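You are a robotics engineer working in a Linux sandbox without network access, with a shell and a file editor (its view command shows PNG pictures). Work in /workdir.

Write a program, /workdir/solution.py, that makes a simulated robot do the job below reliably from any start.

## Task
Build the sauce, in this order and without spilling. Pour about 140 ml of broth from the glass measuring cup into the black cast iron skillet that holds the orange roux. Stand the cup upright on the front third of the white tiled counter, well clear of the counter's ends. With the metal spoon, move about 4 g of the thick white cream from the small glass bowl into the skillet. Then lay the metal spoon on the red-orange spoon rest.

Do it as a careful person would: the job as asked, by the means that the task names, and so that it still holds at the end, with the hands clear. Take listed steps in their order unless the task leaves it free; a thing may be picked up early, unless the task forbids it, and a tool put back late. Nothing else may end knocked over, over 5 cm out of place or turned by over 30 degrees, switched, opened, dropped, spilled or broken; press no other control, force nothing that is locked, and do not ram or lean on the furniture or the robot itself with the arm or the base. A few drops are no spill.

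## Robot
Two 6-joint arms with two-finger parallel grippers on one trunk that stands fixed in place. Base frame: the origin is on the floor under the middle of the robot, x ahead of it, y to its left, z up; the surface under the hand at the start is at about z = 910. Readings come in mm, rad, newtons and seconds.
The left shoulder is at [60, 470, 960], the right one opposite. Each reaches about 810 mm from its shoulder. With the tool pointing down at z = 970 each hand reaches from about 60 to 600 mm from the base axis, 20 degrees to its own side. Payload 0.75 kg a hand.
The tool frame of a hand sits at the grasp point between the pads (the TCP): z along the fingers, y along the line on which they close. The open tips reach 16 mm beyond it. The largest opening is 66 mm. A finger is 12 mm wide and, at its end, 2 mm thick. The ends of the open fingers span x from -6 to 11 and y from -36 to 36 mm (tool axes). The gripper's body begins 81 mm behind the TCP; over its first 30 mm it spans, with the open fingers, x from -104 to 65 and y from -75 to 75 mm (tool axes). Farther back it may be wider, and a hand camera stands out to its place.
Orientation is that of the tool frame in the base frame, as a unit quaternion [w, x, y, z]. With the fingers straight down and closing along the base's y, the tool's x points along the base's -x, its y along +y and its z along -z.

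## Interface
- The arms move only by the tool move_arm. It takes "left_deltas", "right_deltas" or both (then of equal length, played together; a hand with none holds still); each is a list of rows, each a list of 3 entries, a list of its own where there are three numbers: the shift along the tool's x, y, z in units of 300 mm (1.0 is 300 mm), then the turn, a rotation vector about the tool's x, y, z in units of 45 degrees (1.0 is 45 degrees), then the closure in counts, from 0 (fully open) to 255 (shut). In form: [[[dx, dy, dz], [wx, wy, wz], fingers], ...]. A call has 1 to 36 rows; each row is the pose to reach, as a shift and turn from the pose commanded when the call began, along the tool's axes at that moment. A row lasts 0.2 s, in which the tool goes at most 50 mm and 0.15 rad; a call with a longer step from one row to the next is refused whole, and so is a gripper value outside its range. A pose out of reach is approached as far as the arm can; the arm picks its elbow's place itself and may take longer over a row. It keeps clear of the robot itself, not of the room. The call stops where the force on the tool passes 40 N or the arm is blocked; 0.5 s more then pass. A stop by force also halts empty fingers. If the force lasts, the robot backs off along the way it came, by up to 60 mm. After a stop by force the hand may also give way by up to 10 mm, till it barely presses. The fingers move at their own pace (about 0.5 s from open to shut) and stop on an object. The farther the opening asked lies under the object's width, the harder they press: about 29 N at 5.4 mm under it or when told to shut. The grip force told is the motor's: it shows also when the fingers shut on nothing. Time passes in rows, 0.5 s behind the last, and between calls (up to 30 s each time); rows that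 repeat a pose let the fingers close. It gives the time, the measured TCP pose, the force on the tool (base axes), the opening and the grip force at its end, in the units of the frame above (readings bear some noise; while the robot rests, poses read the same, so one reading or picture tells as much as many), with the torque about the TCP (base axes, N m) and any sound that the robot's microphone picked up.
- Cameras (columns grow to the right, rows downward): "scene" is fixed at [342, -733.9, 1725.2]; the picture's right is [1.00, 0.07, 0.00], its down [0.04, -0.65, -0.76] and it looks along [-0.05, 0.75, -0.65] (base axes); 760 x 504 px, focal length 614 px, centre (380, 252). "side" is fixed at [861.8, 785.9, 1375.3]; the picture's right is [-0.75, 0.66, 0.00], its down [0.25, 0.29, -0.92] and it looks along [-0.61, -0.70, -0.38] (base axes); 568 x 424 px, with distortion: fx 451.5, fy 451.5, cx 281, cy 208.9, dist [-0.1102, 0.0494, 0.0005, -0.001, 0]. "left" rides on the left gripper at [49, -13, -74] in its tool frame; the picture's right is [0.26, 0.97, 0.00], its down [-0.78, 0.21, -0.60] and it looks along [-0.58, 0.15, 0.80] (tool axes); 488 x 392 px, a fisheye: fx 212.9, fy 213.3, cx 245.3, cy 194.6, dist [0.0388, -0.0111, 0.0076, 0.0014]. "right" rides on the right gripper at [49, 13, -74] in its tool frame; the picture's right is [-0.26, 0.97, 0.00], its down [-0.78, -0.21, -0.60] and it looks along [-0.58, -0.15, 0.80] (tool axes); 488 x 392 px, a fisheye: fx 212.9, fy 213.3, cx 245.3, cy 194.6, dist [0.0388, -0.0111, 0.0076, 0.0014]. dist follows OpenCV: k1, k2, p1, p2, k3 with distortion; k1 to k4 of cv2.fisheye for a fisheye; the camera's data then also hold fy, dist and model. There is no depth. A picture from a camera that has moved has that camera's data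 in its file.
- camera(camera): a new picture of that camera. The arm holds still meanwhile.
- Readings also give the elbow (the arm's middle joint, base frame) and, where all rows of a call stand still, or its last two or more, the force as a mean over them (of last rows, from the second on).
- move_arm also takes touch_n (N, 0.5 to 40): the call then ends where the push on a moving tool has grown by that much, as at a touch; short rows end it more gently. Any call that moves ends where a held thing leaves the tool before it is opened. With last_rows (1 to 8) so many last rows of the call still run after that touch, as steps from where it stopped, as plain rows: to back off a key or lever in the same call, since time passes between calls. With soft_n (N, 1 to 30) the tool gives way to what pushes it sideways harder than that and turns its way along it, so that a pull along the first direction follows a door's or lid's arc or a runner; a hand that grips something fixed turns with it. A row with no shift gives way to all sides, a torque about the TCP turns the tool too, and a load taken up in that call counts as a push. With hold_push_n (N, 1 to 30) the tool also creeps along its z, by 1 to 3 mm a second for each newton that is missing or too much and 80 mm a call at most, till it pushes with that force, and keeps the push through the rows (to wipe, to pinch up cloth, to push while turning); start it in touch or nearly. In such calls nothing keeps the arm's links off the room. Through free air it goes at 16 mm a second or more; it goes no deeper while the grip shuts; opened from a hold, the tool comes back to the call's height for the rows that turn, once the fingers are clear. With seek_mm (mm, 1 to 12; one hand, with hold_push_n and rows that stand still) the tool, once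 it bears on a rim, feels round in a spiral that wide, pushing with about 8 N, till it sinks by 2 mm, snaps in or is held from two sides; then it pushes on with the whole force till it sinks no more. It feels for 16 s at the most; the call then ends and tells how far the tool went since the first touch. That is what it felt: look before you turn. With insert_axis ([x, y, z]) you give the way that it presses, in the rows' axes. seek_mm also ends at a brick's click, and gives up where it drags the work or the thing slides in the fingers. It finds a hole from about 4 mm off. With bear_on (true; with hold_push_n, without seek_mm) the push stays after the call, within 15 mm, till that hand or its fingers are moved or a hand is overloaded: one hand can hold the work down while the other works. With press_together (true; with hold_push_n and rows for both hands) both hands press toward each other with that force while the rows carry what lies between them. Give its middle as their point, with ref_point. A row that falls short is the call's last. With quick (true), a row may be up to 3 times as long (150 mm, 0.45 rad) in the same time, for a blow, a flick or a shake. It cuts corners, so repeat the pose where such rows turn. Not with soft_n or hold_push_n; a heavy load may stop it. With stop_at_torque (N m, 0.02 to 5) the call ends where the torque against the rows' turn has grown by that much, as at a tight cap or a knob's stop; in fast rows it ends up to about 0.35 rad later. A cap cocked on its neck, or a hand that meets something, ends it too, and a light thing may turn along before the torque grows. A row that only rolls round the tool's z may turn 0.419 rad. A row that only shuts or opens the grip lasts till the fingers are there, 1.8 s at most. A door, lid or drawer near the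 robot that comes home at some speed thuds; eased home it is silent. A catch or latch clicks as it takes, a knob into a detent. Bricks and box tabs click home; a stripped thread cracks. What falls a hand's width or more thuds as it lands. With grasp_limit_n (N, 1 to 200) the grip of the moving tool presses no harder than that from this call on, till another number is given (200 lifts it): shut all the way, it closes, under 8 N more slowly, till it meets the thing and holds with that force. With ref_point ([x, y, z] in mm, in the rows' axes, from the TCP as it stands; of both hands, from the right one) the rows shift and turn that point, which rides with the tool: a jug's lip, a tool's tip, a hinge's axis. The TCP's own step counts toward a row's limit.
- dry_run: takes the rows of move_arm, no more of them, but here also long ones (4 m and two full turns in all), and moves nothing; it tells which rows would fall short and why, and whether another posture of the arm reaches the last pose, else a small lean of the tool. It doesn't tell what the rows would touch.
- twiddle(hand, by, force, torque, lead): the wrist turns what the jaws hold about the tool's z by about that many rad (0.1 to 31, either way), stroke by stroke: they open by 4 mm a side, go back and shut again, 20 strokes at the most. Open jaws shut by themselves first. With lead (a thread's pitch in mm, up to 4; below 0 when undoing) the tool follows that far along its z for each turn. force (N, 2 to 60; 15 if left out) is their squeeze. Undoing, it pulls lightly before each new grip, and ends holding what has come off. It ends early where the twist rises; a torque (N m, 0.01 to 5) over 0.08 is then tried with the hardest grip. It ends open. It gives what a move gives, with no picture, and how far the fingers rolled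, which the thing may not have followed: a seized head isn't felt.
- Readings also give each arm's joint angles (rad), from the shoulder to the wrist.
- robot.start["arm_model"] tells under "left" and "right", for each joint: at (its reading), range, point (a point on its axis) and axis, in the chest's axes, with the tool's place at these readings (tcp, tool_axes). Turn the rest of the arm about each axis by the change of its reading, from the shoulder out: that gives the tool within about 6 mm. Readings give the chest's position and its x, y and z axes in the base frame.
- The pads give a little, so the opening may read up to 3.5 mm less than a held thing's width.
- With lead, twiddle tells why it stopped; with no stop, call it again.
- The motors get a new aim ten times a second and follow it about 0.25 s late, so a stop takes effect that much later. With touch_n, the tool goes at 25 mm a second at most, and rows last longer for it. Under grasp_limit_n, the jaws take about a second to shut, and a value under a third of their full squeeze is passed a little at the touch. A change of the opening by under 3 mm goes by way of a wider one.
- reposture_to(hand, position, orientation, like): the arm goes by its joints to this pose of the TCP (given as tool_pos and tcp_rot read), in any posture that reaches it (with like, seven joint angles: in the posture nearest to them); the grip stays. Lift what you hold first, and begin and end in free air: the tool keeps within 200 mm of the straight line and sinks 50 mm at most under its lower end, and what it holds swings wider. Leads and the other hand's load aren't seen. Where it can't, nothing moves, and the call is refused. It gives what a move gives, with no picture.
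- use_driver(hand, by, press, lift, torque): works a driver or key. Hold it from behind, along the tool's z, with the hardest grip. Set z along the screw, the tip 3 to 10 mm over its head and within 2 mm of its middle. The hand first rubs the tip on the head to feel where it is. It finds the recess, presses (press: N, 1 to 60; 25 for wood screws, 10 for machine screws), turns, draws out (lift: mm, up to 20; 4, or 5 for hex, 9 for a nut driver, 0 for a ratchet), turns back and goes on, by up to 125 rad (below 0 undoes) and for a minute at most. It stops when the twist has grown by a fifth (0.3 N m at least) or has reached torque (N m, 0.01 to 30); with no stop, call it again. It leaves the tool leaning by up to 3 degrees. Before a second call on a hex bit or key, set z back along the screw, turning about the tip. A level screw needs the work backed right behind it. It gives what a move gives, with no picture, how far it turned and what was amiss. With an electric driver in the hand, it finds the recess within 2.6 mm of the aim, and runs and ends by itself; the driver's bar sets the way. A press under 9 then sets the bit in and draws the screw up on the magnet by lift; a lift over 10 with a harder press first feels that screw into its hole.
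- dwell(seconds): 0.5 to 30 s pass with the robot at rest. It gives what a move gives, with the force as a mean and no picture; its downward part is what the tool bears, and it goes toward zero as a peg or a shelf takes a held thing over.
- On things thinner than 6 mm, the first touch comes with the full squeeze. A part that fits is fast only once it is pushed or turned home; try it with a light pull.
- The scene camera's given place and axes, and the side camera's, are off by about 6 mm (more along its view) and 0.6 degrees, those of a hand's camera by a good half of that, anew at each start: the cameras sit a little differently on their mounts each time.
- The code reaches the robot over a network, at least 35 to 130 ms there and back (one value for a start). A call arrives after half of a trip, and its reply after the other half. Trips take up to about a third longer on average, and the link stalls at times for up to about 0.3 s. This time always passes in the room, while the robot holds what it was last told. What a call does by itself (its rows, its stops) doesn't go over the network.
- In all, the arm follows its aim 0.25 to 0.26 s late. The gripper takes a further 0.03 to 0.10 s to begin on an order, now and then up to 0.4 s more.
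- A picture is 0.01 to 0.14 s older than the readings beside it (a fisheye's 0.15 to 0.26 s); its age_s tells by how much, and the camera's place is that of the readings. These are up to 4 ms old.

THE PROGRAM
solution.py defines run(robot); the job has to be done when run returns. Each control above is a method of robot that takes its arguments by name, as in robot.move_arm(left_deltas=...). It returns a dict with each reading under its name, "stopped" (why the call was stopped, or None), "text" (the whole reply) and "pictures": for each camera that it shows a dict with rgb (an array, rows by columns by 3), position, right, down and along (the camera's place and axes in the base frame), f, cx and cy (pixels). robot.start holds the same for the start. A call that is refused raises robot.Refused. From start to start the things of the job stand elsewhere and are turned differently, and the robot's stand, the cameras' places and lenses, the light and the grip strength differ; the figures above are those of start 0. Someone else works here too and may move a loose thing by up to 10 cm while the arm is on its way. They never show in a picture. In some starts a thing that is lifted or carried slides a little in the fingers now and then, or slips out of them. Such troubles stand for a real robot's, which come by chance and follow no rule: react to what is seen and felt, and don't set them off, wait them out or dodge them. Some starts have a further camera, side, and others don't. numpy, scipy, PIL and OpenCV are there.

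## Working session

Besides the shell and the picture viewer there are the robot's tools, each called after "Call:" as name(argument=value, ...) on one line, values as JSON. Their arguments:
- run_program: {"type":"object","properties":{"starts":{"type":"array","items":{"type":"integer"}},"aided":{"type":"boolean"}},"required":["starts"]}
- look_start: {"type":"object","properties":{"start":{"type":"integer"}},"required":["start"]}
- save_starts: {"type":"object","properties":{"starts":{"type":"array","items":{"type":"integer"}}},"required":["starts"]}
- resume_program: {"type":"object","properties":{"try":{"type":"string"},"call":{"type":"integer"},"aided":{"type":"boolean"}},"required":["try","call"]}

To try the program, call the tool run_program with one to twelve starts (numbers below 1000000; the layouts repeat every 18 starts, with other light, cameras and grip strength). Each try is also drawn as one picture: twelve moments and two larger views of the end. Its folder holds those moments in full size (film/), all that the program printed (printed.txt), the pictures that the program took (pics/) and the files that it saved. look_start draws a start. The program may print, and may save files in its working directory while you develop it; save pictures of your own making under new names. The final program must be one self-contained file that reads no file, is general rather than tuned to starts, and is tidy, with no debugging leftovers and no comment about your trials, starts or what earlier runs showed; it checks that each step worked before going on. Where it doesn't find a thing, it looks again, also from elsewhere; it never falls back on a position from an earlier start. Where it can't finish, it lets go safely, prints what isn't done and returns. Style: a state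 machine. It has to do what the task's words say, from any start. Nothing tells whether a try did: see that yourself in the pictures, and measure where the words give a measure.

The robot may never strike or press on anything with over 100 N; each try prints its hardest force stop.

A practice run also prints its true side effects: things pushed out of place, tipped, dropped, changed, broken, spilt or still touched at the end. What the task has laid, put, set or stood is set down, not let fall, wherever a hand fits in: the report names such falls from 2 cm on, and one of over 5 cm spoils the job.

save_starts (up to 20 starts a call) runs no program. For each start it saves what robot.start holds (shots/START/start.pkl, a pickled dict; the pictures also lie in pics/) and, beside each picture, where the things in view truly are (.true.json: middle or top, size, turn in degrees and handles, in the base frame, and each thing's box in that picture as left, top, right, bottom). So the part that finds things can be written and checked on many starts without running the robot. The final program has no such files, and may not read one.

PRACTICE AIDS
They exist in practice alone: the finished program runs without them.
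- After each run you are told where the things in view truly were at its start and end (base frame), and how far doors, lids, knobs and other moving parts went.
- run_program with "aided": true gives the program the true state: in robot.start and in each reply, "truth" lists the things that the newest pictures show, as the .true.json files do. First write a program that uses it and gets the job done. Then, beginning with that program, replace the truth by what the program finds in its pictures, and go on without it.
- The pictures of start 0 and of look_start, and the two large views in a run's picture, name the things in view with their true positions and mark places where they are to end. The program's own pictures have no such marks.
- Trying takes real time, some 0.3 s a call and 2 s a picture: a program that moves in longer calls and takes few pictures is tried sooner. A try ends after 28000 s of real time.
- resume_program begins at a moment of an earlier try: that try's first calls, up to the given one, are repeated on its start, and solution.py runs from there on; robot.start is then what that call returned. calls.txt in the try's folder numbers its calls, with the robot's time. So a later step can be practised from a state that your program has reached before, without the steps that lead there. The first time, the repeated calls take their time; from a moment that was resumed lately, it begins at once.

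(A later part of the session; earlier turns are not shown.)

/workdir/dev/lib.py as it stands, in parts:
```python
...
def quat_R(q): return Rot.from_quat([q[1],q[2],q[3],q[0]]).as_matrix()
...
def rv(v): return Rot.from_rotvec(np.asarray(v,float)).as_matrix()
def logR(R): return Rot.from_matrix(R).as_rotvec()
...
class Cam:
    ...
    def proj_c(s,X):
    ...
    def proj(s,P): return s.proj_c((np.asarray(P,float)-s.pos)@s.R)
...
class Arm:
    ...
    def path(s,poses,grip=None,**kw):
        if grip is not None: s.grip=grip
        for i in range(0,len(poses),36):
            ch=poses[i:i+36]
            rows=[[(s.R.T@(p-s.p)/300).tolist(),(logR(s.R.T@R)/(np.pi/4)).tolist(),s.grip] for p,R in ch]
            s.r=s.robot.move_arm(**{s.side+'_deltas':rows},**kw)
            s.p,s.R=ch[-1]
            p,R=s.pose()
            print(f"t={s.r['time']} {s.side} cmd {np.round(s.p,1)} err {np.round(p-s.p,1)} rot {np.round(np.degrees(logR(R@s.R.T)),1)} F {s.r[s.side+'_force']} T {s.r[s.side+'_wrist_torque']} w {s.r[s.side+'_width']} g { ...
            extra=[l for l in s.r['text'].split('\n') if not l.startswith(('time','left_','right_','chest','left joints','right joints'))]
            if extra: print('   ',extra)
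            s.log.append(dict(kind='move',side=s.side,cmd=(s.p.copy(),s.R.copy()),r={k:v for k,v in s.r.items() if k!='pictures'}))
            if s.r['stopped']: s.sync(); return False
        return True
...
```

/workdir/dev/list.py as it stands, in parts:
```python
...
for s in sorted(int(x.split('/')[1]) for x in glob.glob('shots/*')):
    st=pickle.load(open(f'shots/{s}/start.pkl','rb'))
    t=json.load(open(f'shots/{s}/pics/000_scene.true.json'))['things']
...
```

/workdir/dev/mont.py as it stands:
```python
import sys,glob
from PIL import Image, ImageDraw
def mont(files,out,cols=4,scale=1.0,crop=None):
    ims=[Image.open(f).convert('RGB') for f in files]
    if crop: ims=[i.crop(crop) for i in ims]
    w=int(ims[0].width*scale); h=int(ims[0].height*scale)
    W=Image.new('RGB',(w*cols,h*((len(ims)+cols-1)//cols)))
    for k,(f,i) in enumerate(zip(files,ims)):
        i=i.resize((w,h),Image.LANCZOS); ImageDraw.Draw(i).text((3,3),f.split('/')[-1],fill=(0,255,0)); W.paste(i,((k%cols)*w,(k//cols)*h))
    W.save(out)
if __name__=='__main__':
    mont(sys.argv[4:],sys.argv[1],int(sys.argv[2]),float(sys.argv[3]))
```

Call:
run_program(starts=[7], aided=true)

```text
start 7: the program ran to its end; ended at 72 s after 57 calls; force stops 0; side effects: none; picture: runs/003_start7/film.png
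truly, at the start (base frame, mm): measuring cup middle [370.0, -210.0, 959.0], turned -135.0 degrees; cast iron skillet middle [315.0, -35.0, 935.0], turned -135.0 degrees; front counter top [350.0, -120.0, 910.0], turned -90.0 degrees; spoon middle [365.0, 367.0, 919.0], turned 167.0 degrees; prep bowl middle [380.0, 210.0, 932.0], turned -90.0 degrees; spoon rest middle [360.0, 485.0, 917.0], turned -90.0 degrees; roasted chilli middle [546.0, -441.0, 938.0], turned -52.0 degrees; roasted chilli middle [543.0, -546.0, 938.0], turned 50.0 degrees; roasted chilli middle [616.0, -461.0, 939.0], turned -110.0 degrees; roasted chilli middle [609.0, -575.0, 938.0], turned 125.0 degrees; wooden board middle [615.0, -565.0, 919.0], turned -89.0 degrees; sausage half slice middle [656.0, 362.0, 935.0], turned -178.0 degrees; sausage slice middle [645.0, 427.0, 935.0], turned -23.0 degrees; top drawer middle [455.0, 430.0, 780.0], slid to 0.0 (shut 0.0, open 475.0); shrimp piece middle [670.0, 295.0, 936.0], turned 179.0 degrees; sausage half slice middle [661.0, 406.0, 934.0], turned 100.0 degrees
truly, at the end (base frame, mm): measuring cup middle [370.0, -210.0, 959.0], turned -135.0 degrees; cast iron skillet middle [315.0, -35.0, 935.0], turned -135.0 degrees; front counter top [350.0, -120.0, 910.0], turned -90.0 degrees; spoon middle [365.0, 367.0, 919.0], turned 167.0 degrees; prep bowl middle [380.0, 210.0, 932.0], turned -90.0 degrees; spoon rest middle [360.0, 485.0, 917.0], turned -90.0 degrees; roasted chilli middle [543.0, -546.0, 938.0], turned 50.0 degrees; roasted chilli middle [546.0, -441.0, 938.0], turned -52.0 degrees; roasted chilli middle [616.0, -461.0, 939.0], turned -110.0 degrees; roasted chilli middle [609.0, -575.0, 938.0], turned 125.0 degrees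; wooden board middle [615.0, -565.0, 919.0], turned -89.0 degrees; top drawer middle [455.0, 430.0, 780.0], slid to 0.0 (shut 0.0, open 475.0); roasted chilli middle [684.0, -439.0, 936.0], turned -78.0 degrees; roasted chilli middle [678.0, -562.0, 937.0], turned 68.0 degrees; sausage slice middle [645.0, 427.0, 935.0], turned -23.0 degrees; cooker dial middle [668.0, -224.0, 977.0], turned to 0.0 degrees (shut 0.0, open 120.0)
truly, parts that move: top drawer slides from 0 (shut) to 475 (open) mm: 0 at the start, 0 to 0 on the way, 0 at the end; cooker dial turns from 0 (shut) to 120 (open) degrees: 0 at the start, 0 to 0 on the way, 0 at the end; stove oven dial turns from 0 (shut) to 260 (open) degrees: 0 at the start, 0 to 0 on the way, 0 at the end
, 0.0] w 65.9 g 0.0 q [-0.103, 0.096, 0.0, 1.152, 0.115, 1.789, -0.768] 
t=35.4 left cmd [ 377.   223.  1112.8] err [-0.5  3.6  1.1] rot [ 0.3  0.6 -0.1] F [-11.5, 9.3, -7.1] T [0.21, 0.41, -0.07] w 65.9 g 0.0 q [0.654, 0.171, 0.0, 1.173, 0.003, 1.812, 0.653] 
t=37.9 left cmd [ 401.2  207.2 1014.8] err [-0.2  0.   4.3] rot [-0.2 -0.5 -0.1] F [2.3, -3.1, 6.9] T [0.35, 0.31, 0.05] w 65.9 g 0.1 q [0.658, 0.241, 0.0, 1.391, -0.002, 1.501, -0.131] 
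t=40.2 left cmd [ 360.3  248.1 1016.5] err [ 1.2 -1.5 -5.3] rot [0.7 0.8 0.1] F [10.1, -8.3, 3.3] T [0.27, 0.35, -0.07] w 65.9 g 0.1 q [0.574, -0.265, 0.0, 2.135, 0.183, 0.7, -0.316] 
t=41.9 left cmd [ 328.7  279.7 1005.4] err [ 0.3 -1.7 -1.1] rot [ 0.1  0.5 -0.5] F [9.0, -6.3, 2.4] T [0.04, 0.21, -0.3] w 65.9 g 0.0 q [0.452, -0.522, 0.0, 2.539, 0.962, 0.342, -1.134] 
t=45.2 left cmd [ 362.   380.  1099.8] err [-2.7 -0.9 -0.5] rot [-0.6 -0.2 -0.5] F [-10.8, 1.7, -9.2] T [-0.17, -0.41, -0.03] w 65.9 g 0.0 q [0.29, -0.152, 0.0, 1.611, 0.009, 1.677, 0.281] 
t=47.1 left cmd [385.8 376.9 992. ] err [ 0.6 -1.6  3.6] rot [-0.3 -0.4 -0.2] F [0.8, -2.5, 7.3] T [0.02, 0.46, 0.1] w 65.9 g 0.0 q [0.281, -0.045, 0.0, 1.841, 0.002, 1.337, 0.119] 
t=51.0 left cmd [355.1 387.8 992. ] err [ 1.4 -1.3 -4.1] rot [ 0.   1.1 -0.4] F [13.2, -4.9, 1.8] T [0.16, 0.15, -0.05] w 65.9 g 0.2 q [0.271, -0.126, 0.0, 1.958, 0.007, 1.326, 1.676] 
t=57.5 left cmd [374.9 346.2 992. ] err [-0.6  1.9  1. ] rot [-0.2  0.   0.2] F [-10.5, 5.2, -5.1] T [-0.08, -0.46, 0.02] w 65.9 g 0.0 q [0.368, -0.047, 0.0, 1.854, 0.003, 1.335, -1.356] 
t=59.8 left cmd [383.1 398.1 996.6] err [0.4 0.5 3.5] rot [-0.1 -0.7 -0.1] F [-1.5, -1.4, 2.8] T [0.24, -0.34, 0.23] w 65.9 g 0.0 q [-0.122, -0.005, 0.0, 1.902, 0.588, 1.449, -1.991] 
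t=63.7 left cmd [319.6 387.4 999.6] err [2.3 0.2 0.1] rot [-0.   0.4  0.1] F [11.9, -1.5, 1.1] T [-0.25, -0.33, -0.11] w 65.9 g 0.0 q [0.429, -0.672, 0.0, 2.506, -0.283, 0.653, 0.44] 
t=66.0 left cmd [ 369.  498. 1039.] err [-1.6 -1.7 -0.2] rot [-0.6 -0.3 -0. ] F [-10.8, -2.3, -7.1] T [-0.04, -0.46, 0.08] w 65.9 g 0.1 q [-0.093, -0.168, 0.0, 1.827, 0.012, 1.477, -0.094] 
t=68.9 left cmd [ 375.8  483.7 1039. ] err [-2.1  0.7  0.6] rot [-0.5  0.   0.3] F [-10.1, 0.6, -5.9] T [0.04, -0.35, 0.01] w 65.9 g 0.0 q [-0.052, -0.145, 0.0, 1.803, 0.009, 1.485, -1.098] 
t=72.2 left cmd [ 288.5  498.  1016.2] err [ 1.  -2.  -1.3] rot [-0.6  0.5 -0.3] F [8.4, 0.9, 5.9] T [-0.2, 0.47, -0.09] w 65.9 g 0.1 q [-0.271, -0.874, 0.0, 2.541, 0.25, 0.824, -0.382]
```

```bash
cd /workdir; ls runs runs/003_start7/pics | head -80; head -16 runs/003_start7/printed.txt; python3 dev/mont.py dev/m1.png 4 1.0 $(ls runs/003_start7/pics/0*_right.png | tail -15); python3 dev/mont.py dev/m2.png 4 1.0 $(ls runs/003_start7/pics/0*_left.png | tail -13)
```

```text
runs:
002_start0
003_start7

runs/003_start7/pics:
000_left.json
000_left.png
000_right.json
000_right.png
000_scene.json
000_scene.png
000_side.json
000_side.png
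002_right.json
002_right.png
005_right.json
005_right.png
007_right.json
007_right.png
009_right.json
009_right.png
012_right.json
012_right.png
014_right.json
014_right.png
016_right.json
016_right.png
018_right.json
018_right.png
021_right.json
021_right.png
023_right.json
023_right.png
025_right.json
025_right.png
027_right.json
027_right.png
030_right.json
030_right.png
032_right.json
032_right.png
034_right.json
034_right.png
038_left.json
038_left.png
041_left.json
041_left.png
043_left.json
043_left.png
045_left.json
045_left.png
048_left.json
048_left.png
050_left.json
050_left.png
053_left.json
053_left.png
056_left.json
056_left.png
058_left.json
058_left.png
061_left.json
061_left.png
063_left.json
063_left.png
066_left.json
066_left.png
068_left.json
068_left.png
t=2.6 right cmd [ 372.  -218.  1145.8] err [ 0.4  1.6 -0.8] rot [-0.2  0.  -0. ] F [-13.3, -10.8, -12.6] T [0.27, -0.22, 0.03] w 65.9 g 0.1 q [0.684, 0.215, 0.0, 1.002, -0.003, 1.93, 0.682] 
t=5.1 right cmd [ 382.1 -216.3 1145.8] err [-1.   0.6 -0.1] rot [-0.6 -0.1 -0.2] F [-15.0, -10.3, -12.4] T [0.17, -0.24, -0.04] w 65.9 g 0.0 q [0.674, 0.246, 0.0, 0.953, -0.009, 1.948, -0.112] 
t=6.6 right cmd [ 390.6 -207.8 1087. ] err [ 2.1  1.6 -5.2] rot [-1.   0.4 -0.1] F [8.8, 6.6, 6.3] T [-0.25, 0.24, -0.02] w 65.9 g 0.1 q [0.675, 0.248, 0.0, 1.171, -0.01, 1.74, -0.11] 
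t=9.1 right cmd [ 388. -196. 1087.] err [-0.4 -1.7 -2.9] rot [-0.6  0.  -0.4] F [-8.7, -7.6, -4.3] T [-0.17, 0.13, -0.02] w 65.9 g 0.0 q [0.696, 0.248, 0.0, 1.164, -0.009, 1.738, -0.869] 
t=11.8 right cmd [ 353.3 -245.1 1099.8] err [ 2.2  2.5 -6.9] rot [-1.3  1.   0.3] F [10.6, 8.1, 7.0] T [-0.13, 0.31, 0.05] w 65.9 g 0.0 q [0.63, -0.161, 0.0, 1.676, 0.049, 1.311, -0.166] 
t=13.5 right cmd [ 322.5 -275.8 1076.7] err [ 1.1  1.2 -4.2] rot [-1.   0.4 -0. ] F [7.3, 6.5, 5.3] T [-0.25, 0.29, 0.02] w 65.9 g 0.1 q [0.552, -0.511, 0.0, 2.159, 0.19, 0.836, -0.316] 
t=15.2 right cmd [ 304.2 -294.2 1050.3] err [ 0.8  0.8 -2.6] rot [-0.6  0.6  0.3] F [9.1, 5.3, 3.7] T [-0.12, 0.21, 0.11] w 65.9 g 0.1 q [0.44, -0.703, 0.0, 2.484, 0.588, 0.522, -0.737] 
t=16.7 right cmd [ 294.9 -303.4 1029.4] err [ 1.9  0.6 -0.3] rot [-0.4  0.1  0.4] F [8.5, 5.3, 2.7] T [-0.1, -0.02, -0.02] w 65.9 g 0.0 q [0.339, -0.768, 0.0, 2.688, 1.269, 0.426, -1.45] 
t=17.5 right cmd [ 284.4 -251.8 1033.8] err [  8.9 -42.6  -9.5] rot [ 2.2 -2.2 20.2] F [1.3, 3.6, -3.7] T [0.01, 0.18, 0.17] w 65.9 g 0.1 q [0.546, -0.775, 0.0, 2.69, 0.822, 0.197, -0.874] 
    ["right hand out of reach, approached as far as the arm can: row 1 (row 1: the arm can't take that pose from this posture; short by 3.0 mm and 0.035 rad)"]
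t=18.4 right cmd [ 280.2 -218.  1042.3] err [ 12.7 -75.6 -18.3] rot [ 3.  -7.4 39.4] F [1.8, 2.0, -3.5] T [-0.12, 0.29, 0.21] w 65.9 g 0.1 q [0.581, -0.777, 0.0, 2.688, 0.621, 0.168, -0.66] 
    ["right hand out of reach, approached as far as the arm can: row 1 (row 1: the arm can't take that pose from this posture; short by 11.0 mm and 0.105 rad)"]
t=20.3 right cmd [ 321.8 -218.  1075.2] err [ -2.3 -54.4  -6.1] rot [ 2.7 -8.7 39.2] F [-6.1, -6.7, -6.5] T [0.22, -0.21, -0.01] w 65.9 g 0.1 q [0.635, -0.522, 0.0, 2.176, 0.038, 0.81, -0.07] 
t=22.2 right cmd [ 349.1 -209.4 1085.2] err [-15.3 -40.4  -2.7] rot [ 2.9 -8.5 39.6] F [-6.8, -7.5, -8.0] T [0.27, -0.17, 0.08] w 65.9 g 0.1 q [0.74, -0.281, 0.0, 1.848, -0.119, 1.182, 0.424] 
t=26.1 right cmd [ 373.8 -259.8 1075.2] err [ 11.6 -11.3   2.1] rot [ 2.8 -8.3 39.4] F [-12.7, -2.4, -5.7] T [-0.06, -0.28, -0.2] w 65.9 g 0.0 q [0.26, -0.002, 0.0, 1.623, 0.578, 1.494, -1.815] 
t=28.0 right cmd [ 363.  -299.9 1042.3] err [45.2 -4.9  3.5] rot [ 2.4 -9.  39.2] F [-0.1, 2.1, 3.9] T [-0.24, -0.25, -0.21] w 65.9 g 0.0 q [0.016, 0.19, 0.0, 1.684, 0.934, 1.651, -2.176] 
```

View /workdir/dev/m1.png

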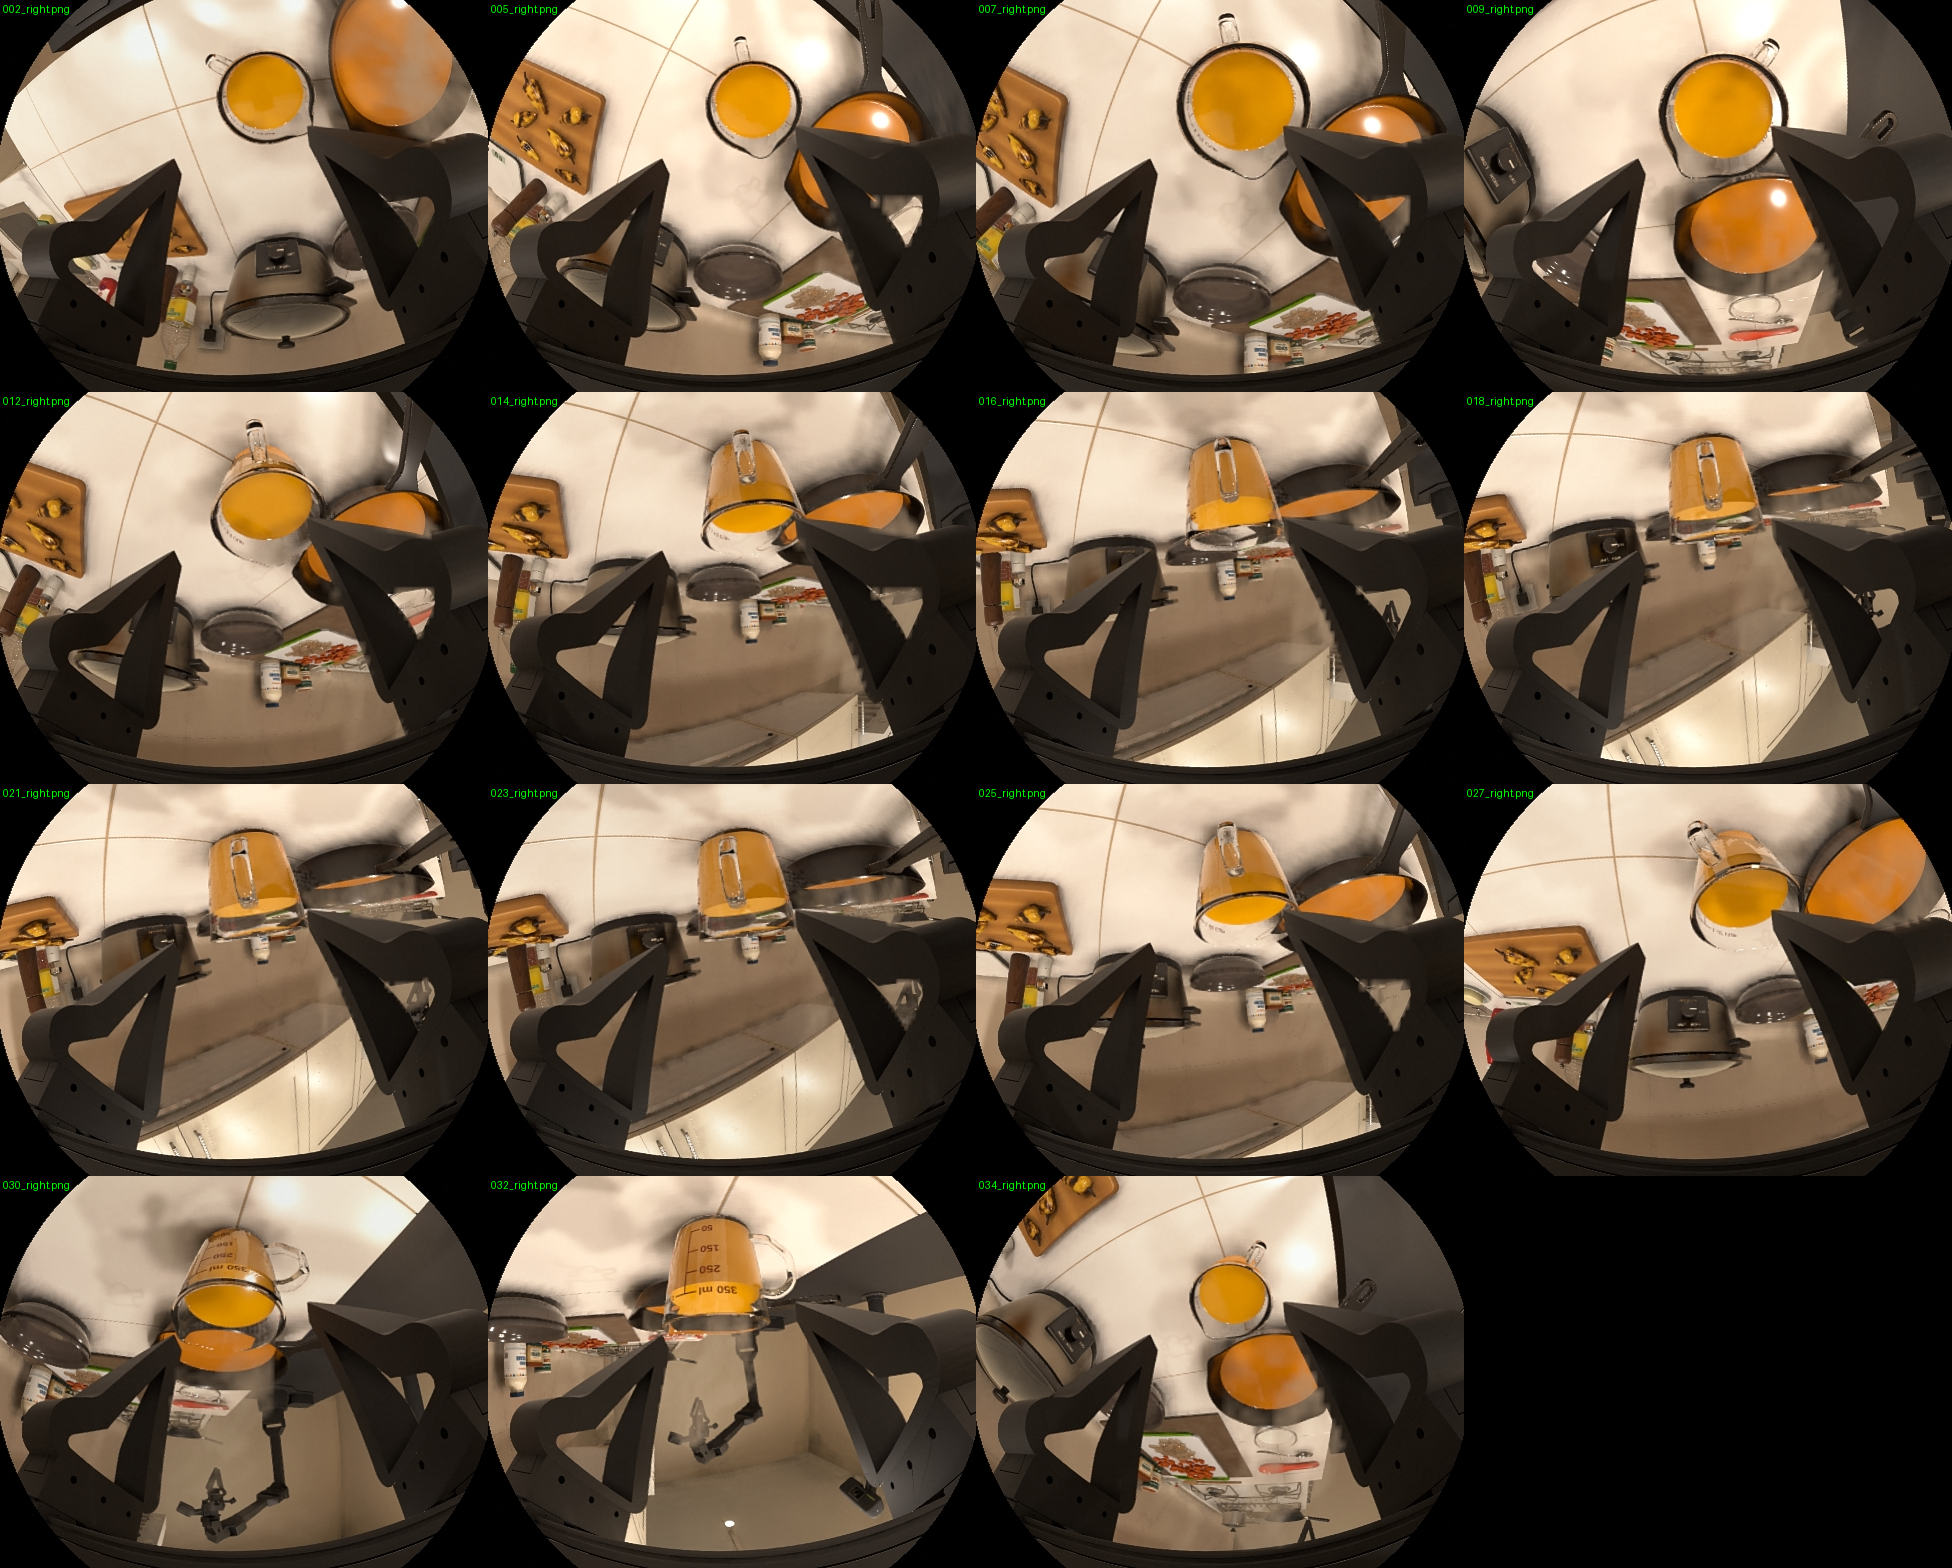

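View /workdir/dev/m2.png

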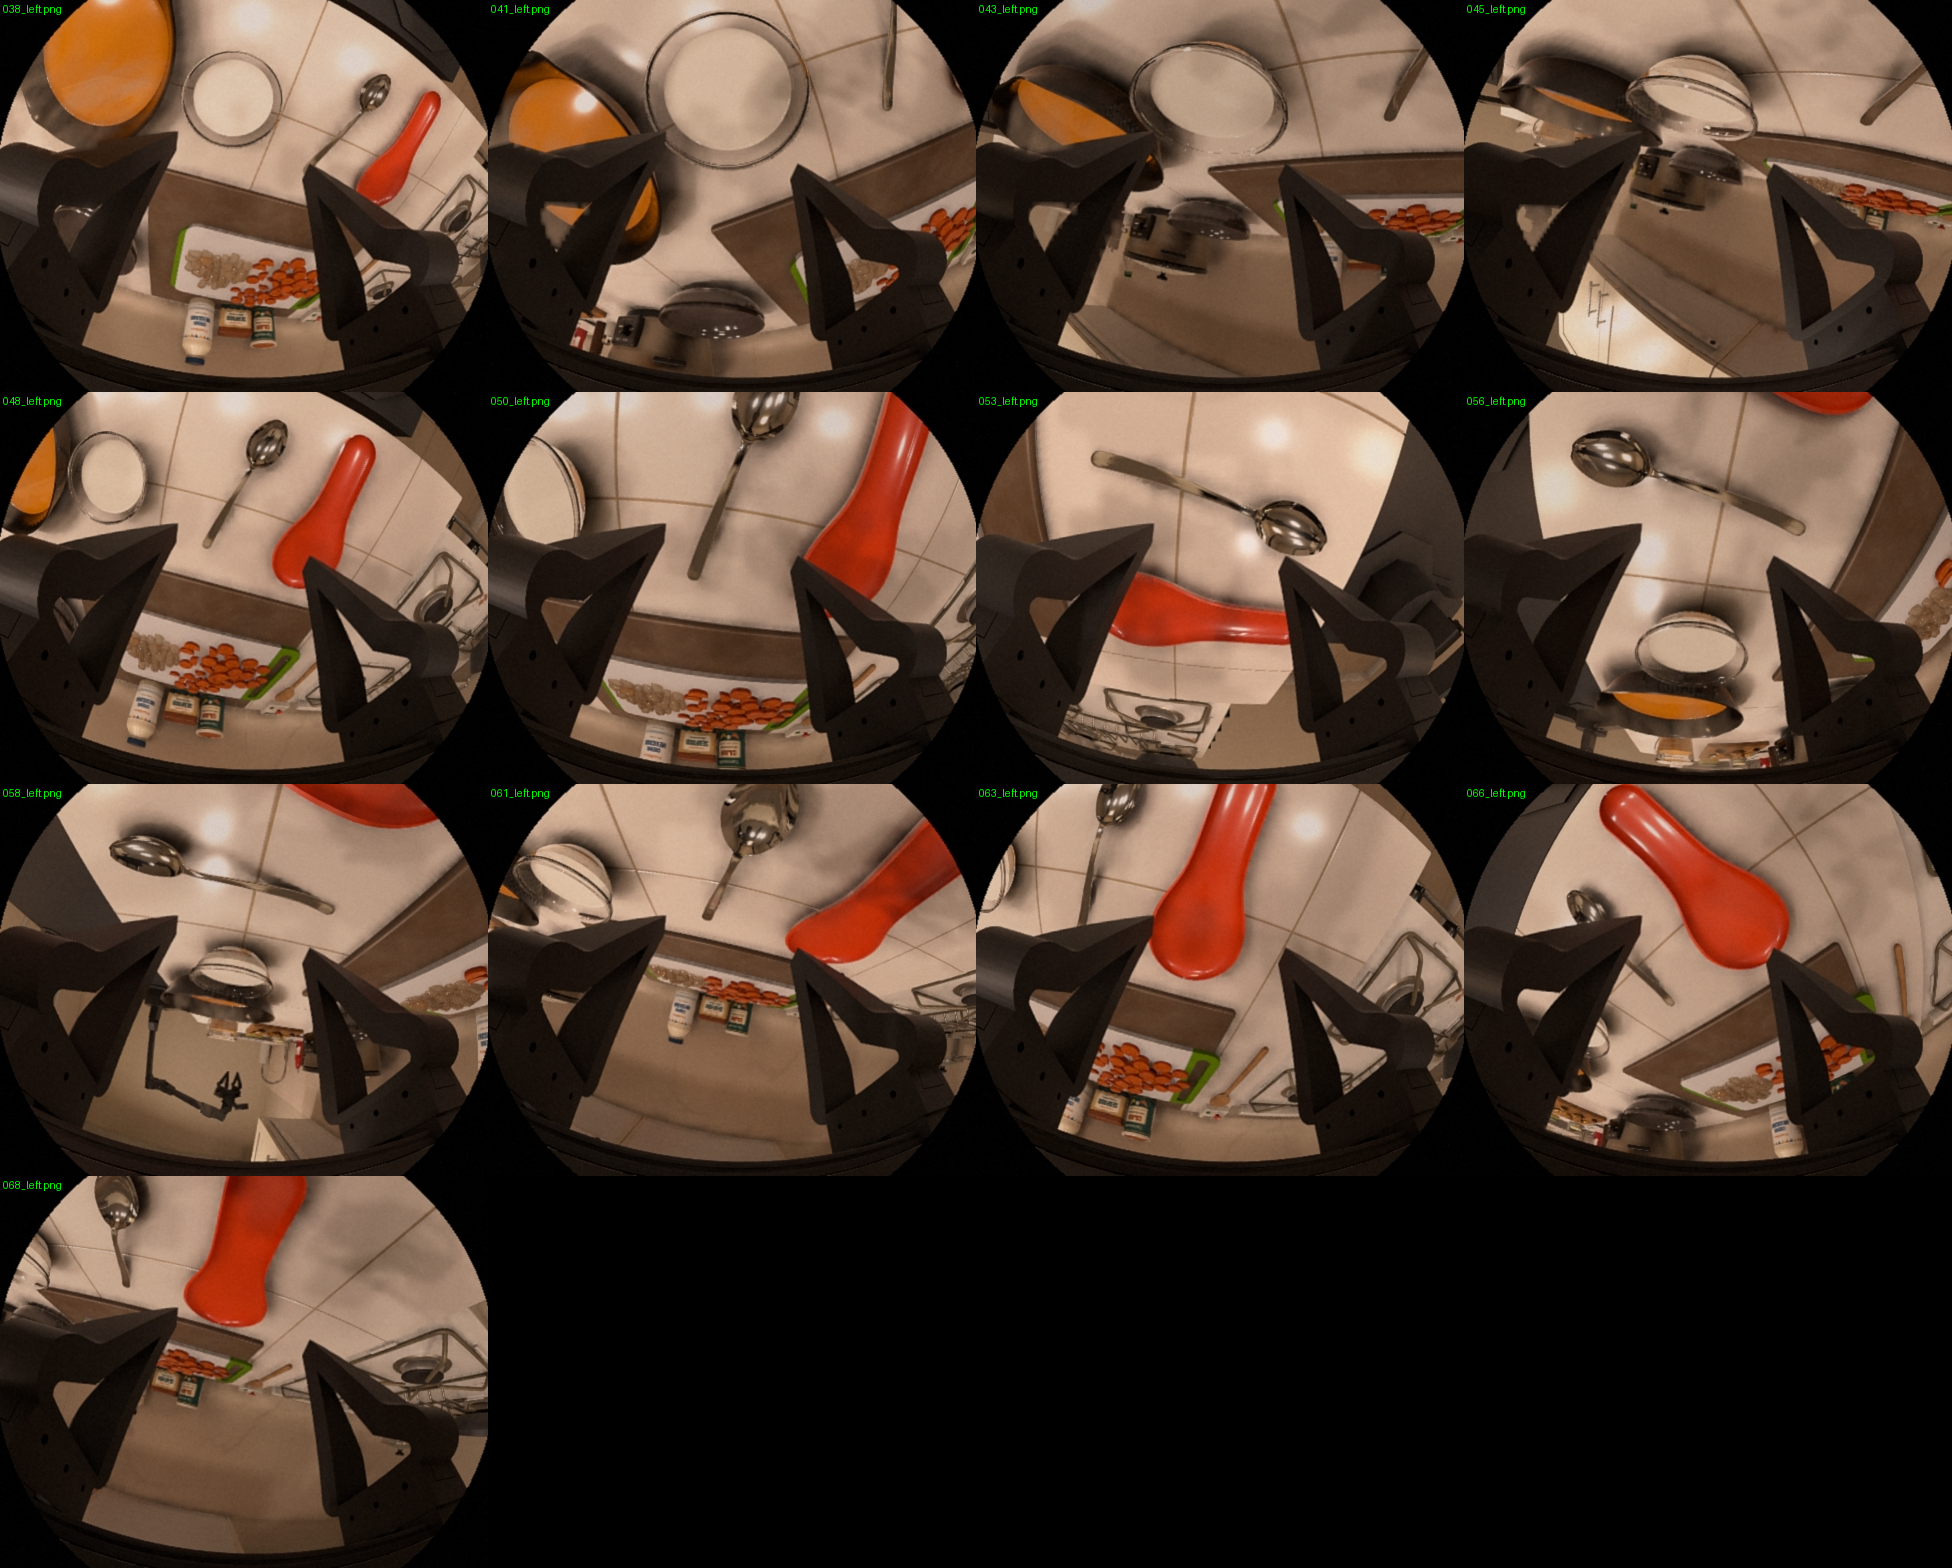

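```bash
cd /workdir; cat > dev/rect.py <<'E'
import sys; sys.path.insert(0,'/workdir/dev')
from lib import *
from PIL import Image
def rect(cam,x0,x1,y0,y1,z,s):
    xs=np.arange(x1,x0,-s); ys=np.arange(y1,y0,-s)
    X,Y=np.meshgrid(xs,ys,indexing='ij'); P=np.stack([X,Y,np.full(X.shape,z)],-1)
    uv=cam.proj(P).astype(np.float32)
    return cv2.remap(cam.rgb,uv[...,0],uv[...,1],cv2.INTER_CUBIC)
if __name__=='__main__':
    ims=[]
    for s in (7,1):
        st=pickle.load(open(f'shots/{s}/start.pkl','rb'))
        im=rect(Cam(st['pictures']['scene']),200,800,-800,700,910,1.0).copy()
        for x in range(200,800,100): cv2.putText(im,str(x),(0,800-x),0,.4,(0,0,255)); cv2.line(im,(30,800-x),(45,800-x),(0,0,255))
        for y in range(-800,700,100): cv2.putText(im,str(y),(700-y,590),0,.4,(0,0,255)); cv2.line(im,(700-y,570),(700-y,600),(0,0,255))
        ims.append(im)
    Image.fromarray(np.vstack(ims)).save('dev/m1.png')
E
python3 dev/rect.py; python3 -c "
import pickle
log=pickle.load(open('runs/003_start7/log.pkl','rb'))
e=[x for x in log if x['kind']=='pic'][2]
print([t for t in e['truth'] if 'box' in t])
print([x for x in log if x['kind']=='move'][8]['r'].keys())
"
```

```text
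[]
dict_keys(['stopped', 'text', 'time', 'left_tool_pos', 'left_tcp_rot', 'left_force', 'left_wrist_torque', 'left_width', 'left_gripper_force', 'left_joint angles', 'left_elbow', 'right_tool_pos', 'right_tcp_rot', 'right_force', 'right_wrist_torque', 'right_width', 'right_gripper_force', 'right_joint angles', 'right_elbow', 'right hand out of reach, approached as far as the arm can', "right joints allow a turn about the tool's z of", 'chest position', 'chest axes', 'truth'])
```

View /workdir/dev/m1.png

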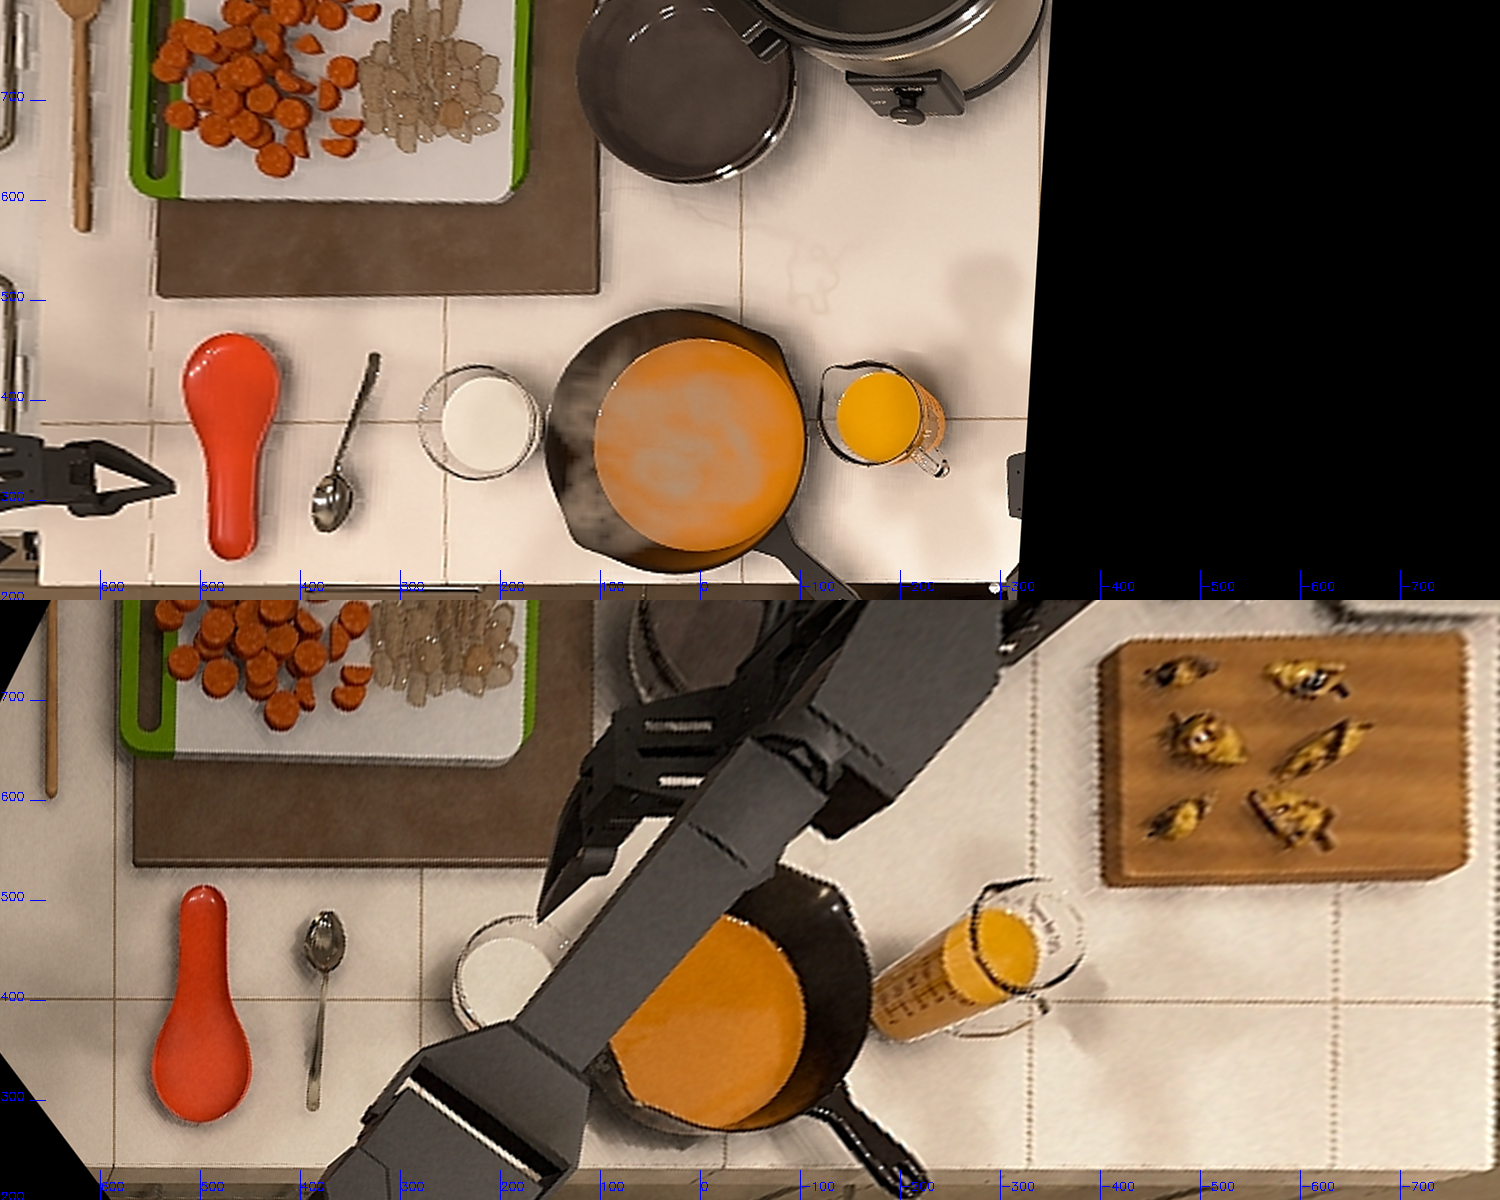

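```bash
cd /workdir; cat > dev/manh.py <<'E'
import sys; sys.path.insert(0,'/workdir/dev')
from lib import *
from PIL import Image
LSD=cv2.createLineSegmentDetector(cv2.LSD_REFINE_STD,0.8,0.6,1.2)
def segments(cam):
    """Straight edges of a fisheye picture: pairs of unit rays in the camera's axes."""
    grey=np.sqrt(cam.rgb[...,1:].mean(-1)*255.).astype(np.float32)
    valid=cv2.erode((cv2.blur(cam.rgb.max(-1),(3,3))>12).astype(np.uint8),np.ones((7,7),np.uint8),borderValue=0)
    out=[]; F=260; H=300
    u,v=np.meshgrid(np.arange(-H,H+1.),np.arange(-H,H+1.)); d=np.stack([u,v,np.full(u.shape,F)],-1)
    views=[rv([0.45*a,0.6*b,0]) for a in(-1,1) for b in(-1,1)]
    for V in views:
        uv=cam.proj_c(d@V.T).astype(np.float32)
        im=cv2.remap(grey,uv[...,0],uv[...,1],cv2.INTER_CUBIC,borderMode=cv2.BORDER_REPLICATE).clip(0,255).astype(np.uint8)
        L=LSD.detect(im)[0]
        if L is None: continue
        L=L.reshape(-1,2,2)-H
        r=np.concatenate([L,np.full((len(L),2,1),F)],-1)@V.T; r/=np.linalg.norm(r,axis=-1,keepdims=True)
        p=np.round(cam.proj_c(np.concatenate([r,r.mean(1,keepdims=True)],1))).astype(int)
        ins=((p>=0)&(p<[grey.shape[1],grey.shape[0]])).all((1,2)); p=np.clip(p,0,[grey.shape[1]-1,grey.shape[0]-1])
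        ok=ins&valid[p[...,1],p[...,0]].all(1)&(np.linalg.norm(r[:,0]-r[:,1],axis=-1)>0.07)
        out.append(r[ok])
    return np.concatenate(out)
def orient(cam,seg,prior=None,spread=np.radians(4)):
    n=np.cross(seg[:,0],seg[:,1]); ln=np.linalg.norm(n,axis=1); n/=ln[:,None]
    R0=cam.R if prior is None else prior
    mid=seg.mean(1); mid/=np.linalg.norm(mid,axis=1,keepdims=True)
    nb=n@R0.T; mb=mid@R0.T
    lever=np.sqrt(1-mb**2)
    sig=np.hypot(0.0012/ln[:,None]*lever,0.003)
    g=np.radians(np.arange(-9,9.1,1.0)); W=np.stack(np.meshgrid(g,g,g),-1).reshape(-1,3); W=W[np.linalg.norm(W,axis=1)<np.radians(10)]
    e=np.abs(np.einsum('wij,nj->wni',Rot.from_rotvec(W).as_matrix(),nb))
    sc=(np.exp(-0.5*(e/np.hypot(sig,0.008))**2).max(-1)*ln).sum(1)
    sc=sc*np.exp(-0.05*(np.linalg.norm(W,axis=1)/spread)**2)
    R=rv(W[sc.argmax()])@R0
    for it in range(12):
        nb=n@R.T; s=np.hypot(sig,0.008*0.6**it); z=nb/s; k=np.abs(z).argmin(1); i=np.arange(len(n))
        w=1/(1+z[i,k]**2/4)**2*(np.abs(z[i,k])<4)/s[i,k]**2
        J=np.cross(nb,np.eye(3)[k]); Hs=(J*w[:,None]).T@J+np.eye(3)/spread**2
        R=rv(-np.linalg.solve(Hs,J.T@(w*nb[i,k])+logR(R@R0.T)/spread**2))@R
    return R,Hs,k,np.abs(z[i,k])<2.5
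def draw(cam,seg,k,inl):
    im=cam.rgb.copy()
    for s,kk,ii in zip(seg,k,inl):
        t=np.linspace(0,1,8)[:,None]; p=cam.proj_c(s[0]*(1-t)+s[1]*t)
        cv2.polylines(im,[np.round(p*16).astype(np.int32)],False,[(255,0,0),(0,255,0),(0,80,255)][kk] if ii else (255,255,0),1,cv2.LINE_AA,4)
    return im
def tile(ims,cols,out):
    h=max(i.shape[0] for i in ims); w=max(i.shape[1] for i in ims)
    W=np.zeros((h*((len(ims)+cols-1)//cols),w*cols,3),np.uint8)
    for k,i in enumerate(ims): W[(k//cols)*h:(k//cols)*h+i.shape[0],(k%cols)*w:(k%cols)*w+i.shape[1]]=i
    Image.fromarray(W).save(out)
if __name__=='__main__':
    import time
    log=pickle.load(open(sys.argv[1]+'/log.pkl','rb')); ims=[]
    for e in log:
        if e['kind']!='pic' or e['cam'] not in('left','right'): continue
        t=time.time(); cam=Cam(e['pic']); seg=segments(cam); R,Hs,k,inl=orient(cam,seg)
        Rt=quat_R(e['r'][e['cam']+'_tcp_rot'])
        w=logR(R@cam.R.T)
        print(e['cam'],len(seg),inl.sum(),'base',np.round(np.degrees(w),2),'tool',np.round(np.degrees(Rt.T@w),2),'sd',np.round(np.degrees(np.sqrt(np.diag(np.linalg.inv(Hs)))),2),e['r'][e['cam']+'_joint angles'],round(time.time()-t,2))
        ims.append(draw(cam,seg,k,inl))
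    tile(ims[::3],3,'dev/m1.png')
E
python3 dev/manh.py runs/003_start7
```

```text
right 335 91 base [ 0.6  -1.97  2.61] tool [-0.6  -1.98 -2.6 ] sd [0.08 0.13 0.08] [0.684, 0.215, 0.0, 1.002, -0.003, 1.93, 0.682] 0.39
right 360 88 base [-1.98 -1.97  2.38] tool [ 2.81 -0.02 -2.36] sd [0.1  0.06 0.08] [0.674, 0.246, 0.0, 0.953, -0.009, 1.948, -0.112] 0.31
right 363 80 base [-2.2  -2.24  3.01] tool [ 3.19 -0.06 -2.95] sd [0.14 0.07 0.09] [0.675, 0.248, 0.0, 1.171, -0.01, 1.74, -0.11] 0.29
right 340 79 base [-2.31  0.15  3.24] tool [-0.1   2.31 -3.24] sd [0.09 0.11 0.09] [0.696, 0.248, 0.0, 1.164, -0.009, 1.738, -0.869] 0.28
right 335 74 base [-2.85 -2.54  3.43] tool [ 2.53  0.23 -4.46] sd [0.11 0.12 0.07] [0.63, -0.161, 0.0, 1.676, 0.049, 1.311, -0.166] 0.28
right 330 97 base [-3.82 -2.74  3.38] tool [ 1.47  0.74 -5.55] sd [0.08 0.1  0.06] [0.552, -0.511, 0.0, 2.159, 0.19, 0.836, -0.316] 0.29
right 299 111 base [-4.1  -2.92  3.57] tool [ 0.02  0.86 -6.11] sd [0.07 0.1  0.06] [0.44, -0.703, 0.0, 2.484, 0.588, 0.522, -0.737] 0.27
right 313 140 base [-4.14 -3.04  3.81] tool [-1.27  0.8  -6.22] sd [0.06 0.09 0.06] [0.339, -0.768, 0.0, 2.688, 1.269, 0.426, -1.45] 0.27
right 328 127 base [-3.48 -2.64  3.38] tool [-1.03  0.28 -5.42] sd [0.06 0.09 0.07] [0.546, -0.775, 0.0, 2.69, 0.822, 0.197, -0.874] 0.28
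right 306 122 base [-3.76 -3.2   3.53] tool [-0.89 -0.06 -6.  ] sd [0.07 0.09 0.07] [0.581, -0.777, 0.0, 2.688, 0.621, 0.168, -0.66] 0.25
right 342 84 base [-3.75 -2.89  3.31] tool [ 1.6   0.11 -5.55] sd [0.08 0.12 0.05] [0.635, -0.522, 0.0, 2.176, 0.038, 0.81, -0.07] 0.29
right 324 72 base [-3.28 -2.41  3.21] tool [ 2.29 -0.99 -4.54] sd [0.1  0.2  0.11] [0.74, -0.281, 0.0, 1.848, -0.119, 1.182, 0.424] 0.26
right 311 63 base [ 2.44 -4.37 -0.76] tool [ 4.66 -0.31 -1.96] sd [0.09 0.09 0.11] [0.26, -0.002, 0.0, 1.623, 0.578, 1.494, -1.815] 0.25
right 285 50 base [-0.75 -1.8   1.9 ] tool [-1.01  1.11 -2.27] sd [0.2  0.12 0.11] [0.016, 0.19, 0.0, 1.684, 0.934, 1.651, -2.176] 0.24
right 396 97 base [-2.59 -1.44  2.6 ] tool [ 1.38  2.13 -3.02] sd [0.06 0.13 0.06] [0.648, -0.002, 0.0, 1.215, 0.005, 1.775, -0.822] 0.33
left 343 114 base [-0.23 -0.52  3.32] tool [ 0.26 -0.5  -3.32] sd [0.09 0.11 0.06] [0.654, 0.171, 0.0, 1.173, 0.003, 1.812, 0.653] 0.27
left 304 68 base [-0.64 -1.11  3.29] tool [-0.37 -1.23 -3.29] sd [0.11 0.14 0.08] [0.658, 0.241, 0.0, 1.391, -0.002, 1.501, -0.131] 0.25
left 273 81 base [-1.88  0.19  3.05] tool [-0.49 -1.2  -3.35] sd [0.06 0.11 0.08] [0.574, -0.265, 0.0, 2.135, 0.183, 0.7, -0.316] 0.25
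left 322 118 base [-2.05  0.96  2.92] tool [-1.15 -0.8  -3.42] sd [0.06 0.09 0.08] [0.452, -0.522, 0.0, 2.539, 0.962, 0.342, -1.134] 0.27
left 321 140 base [-0.33 -1.05  3.24] tool [ 0.31 -1.09 -3.23] sd [0.11 0.11 0.07] [0.29, -0.152, 0.0, 1.611, 0.009, 1.677, 0.281] 0.26
left 297 128 base [-0.4  -1.1   3.44] tool [ 0.19 -1.16 -3.43] sd [0.07 0.11 0.07] [0.281, -0.045, 0.0, 1.841, 0.002, 1.337, 0.119] 0.25
left 281 90 base [-0.55 -1.19  3.4 ] tool [ 1.28  0.4  -3.39] sd [0.11 0.08 0.06] [0.271, -0.126, 0.0, 1.958, 0.007, 1.326, 1.676] 0.26
left 274 100 base [-0.92 -1.18  3.48] tool [-1.32 -0.73 -3.48] sd [0.13 0.11 0.06] [0.368, -0.047, 0.0, 1.854, 0.003, 1.335, -1.356] 0.27
left 323 102 base [0.16 0.68 3.52] tool [-1.45  0.09 -3.28] sd [0.1  0.08 0.07] [-0.122, -0.005, 0.0, 1.902, 0.588, 1.449, -1.991] 0.28
left 293 122 base [-2.63 -0.8   2.55] tool [ 0.28 -1.2  -3.54] sd [0.07 0.08 0.12] [0.429, -0.672, 0.0, 2.506, -0.283, 0.653, 0.44] 0.26
left 297 129 base [ 0.05 -1.21  3.37] tool [-0.07 -1.24 -3.35] sd [0.09 0.1  0.06] [-0.093, -0.168, 0.0, 1.827, 0.012, 1.477, -0.094] 0.26
left 244 99 base [-0.23 -1.38  3.26] tool [-1.1  -0.91 -3.25] sd [0.1  0.09 0.06] [-0.052, -0.145, 0.0, 1.803, 0.009, 1.485, -1.098] 0.24
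left 246 108 base [-1.67 -0.95  3.38] tool [-0.86 -0.99 -3.66] sd [0.07 0.11 0.1 ] [-0.271, -0.874, 0.0, 2.541, 0.25, 0.824, -0.382] 0.24
```

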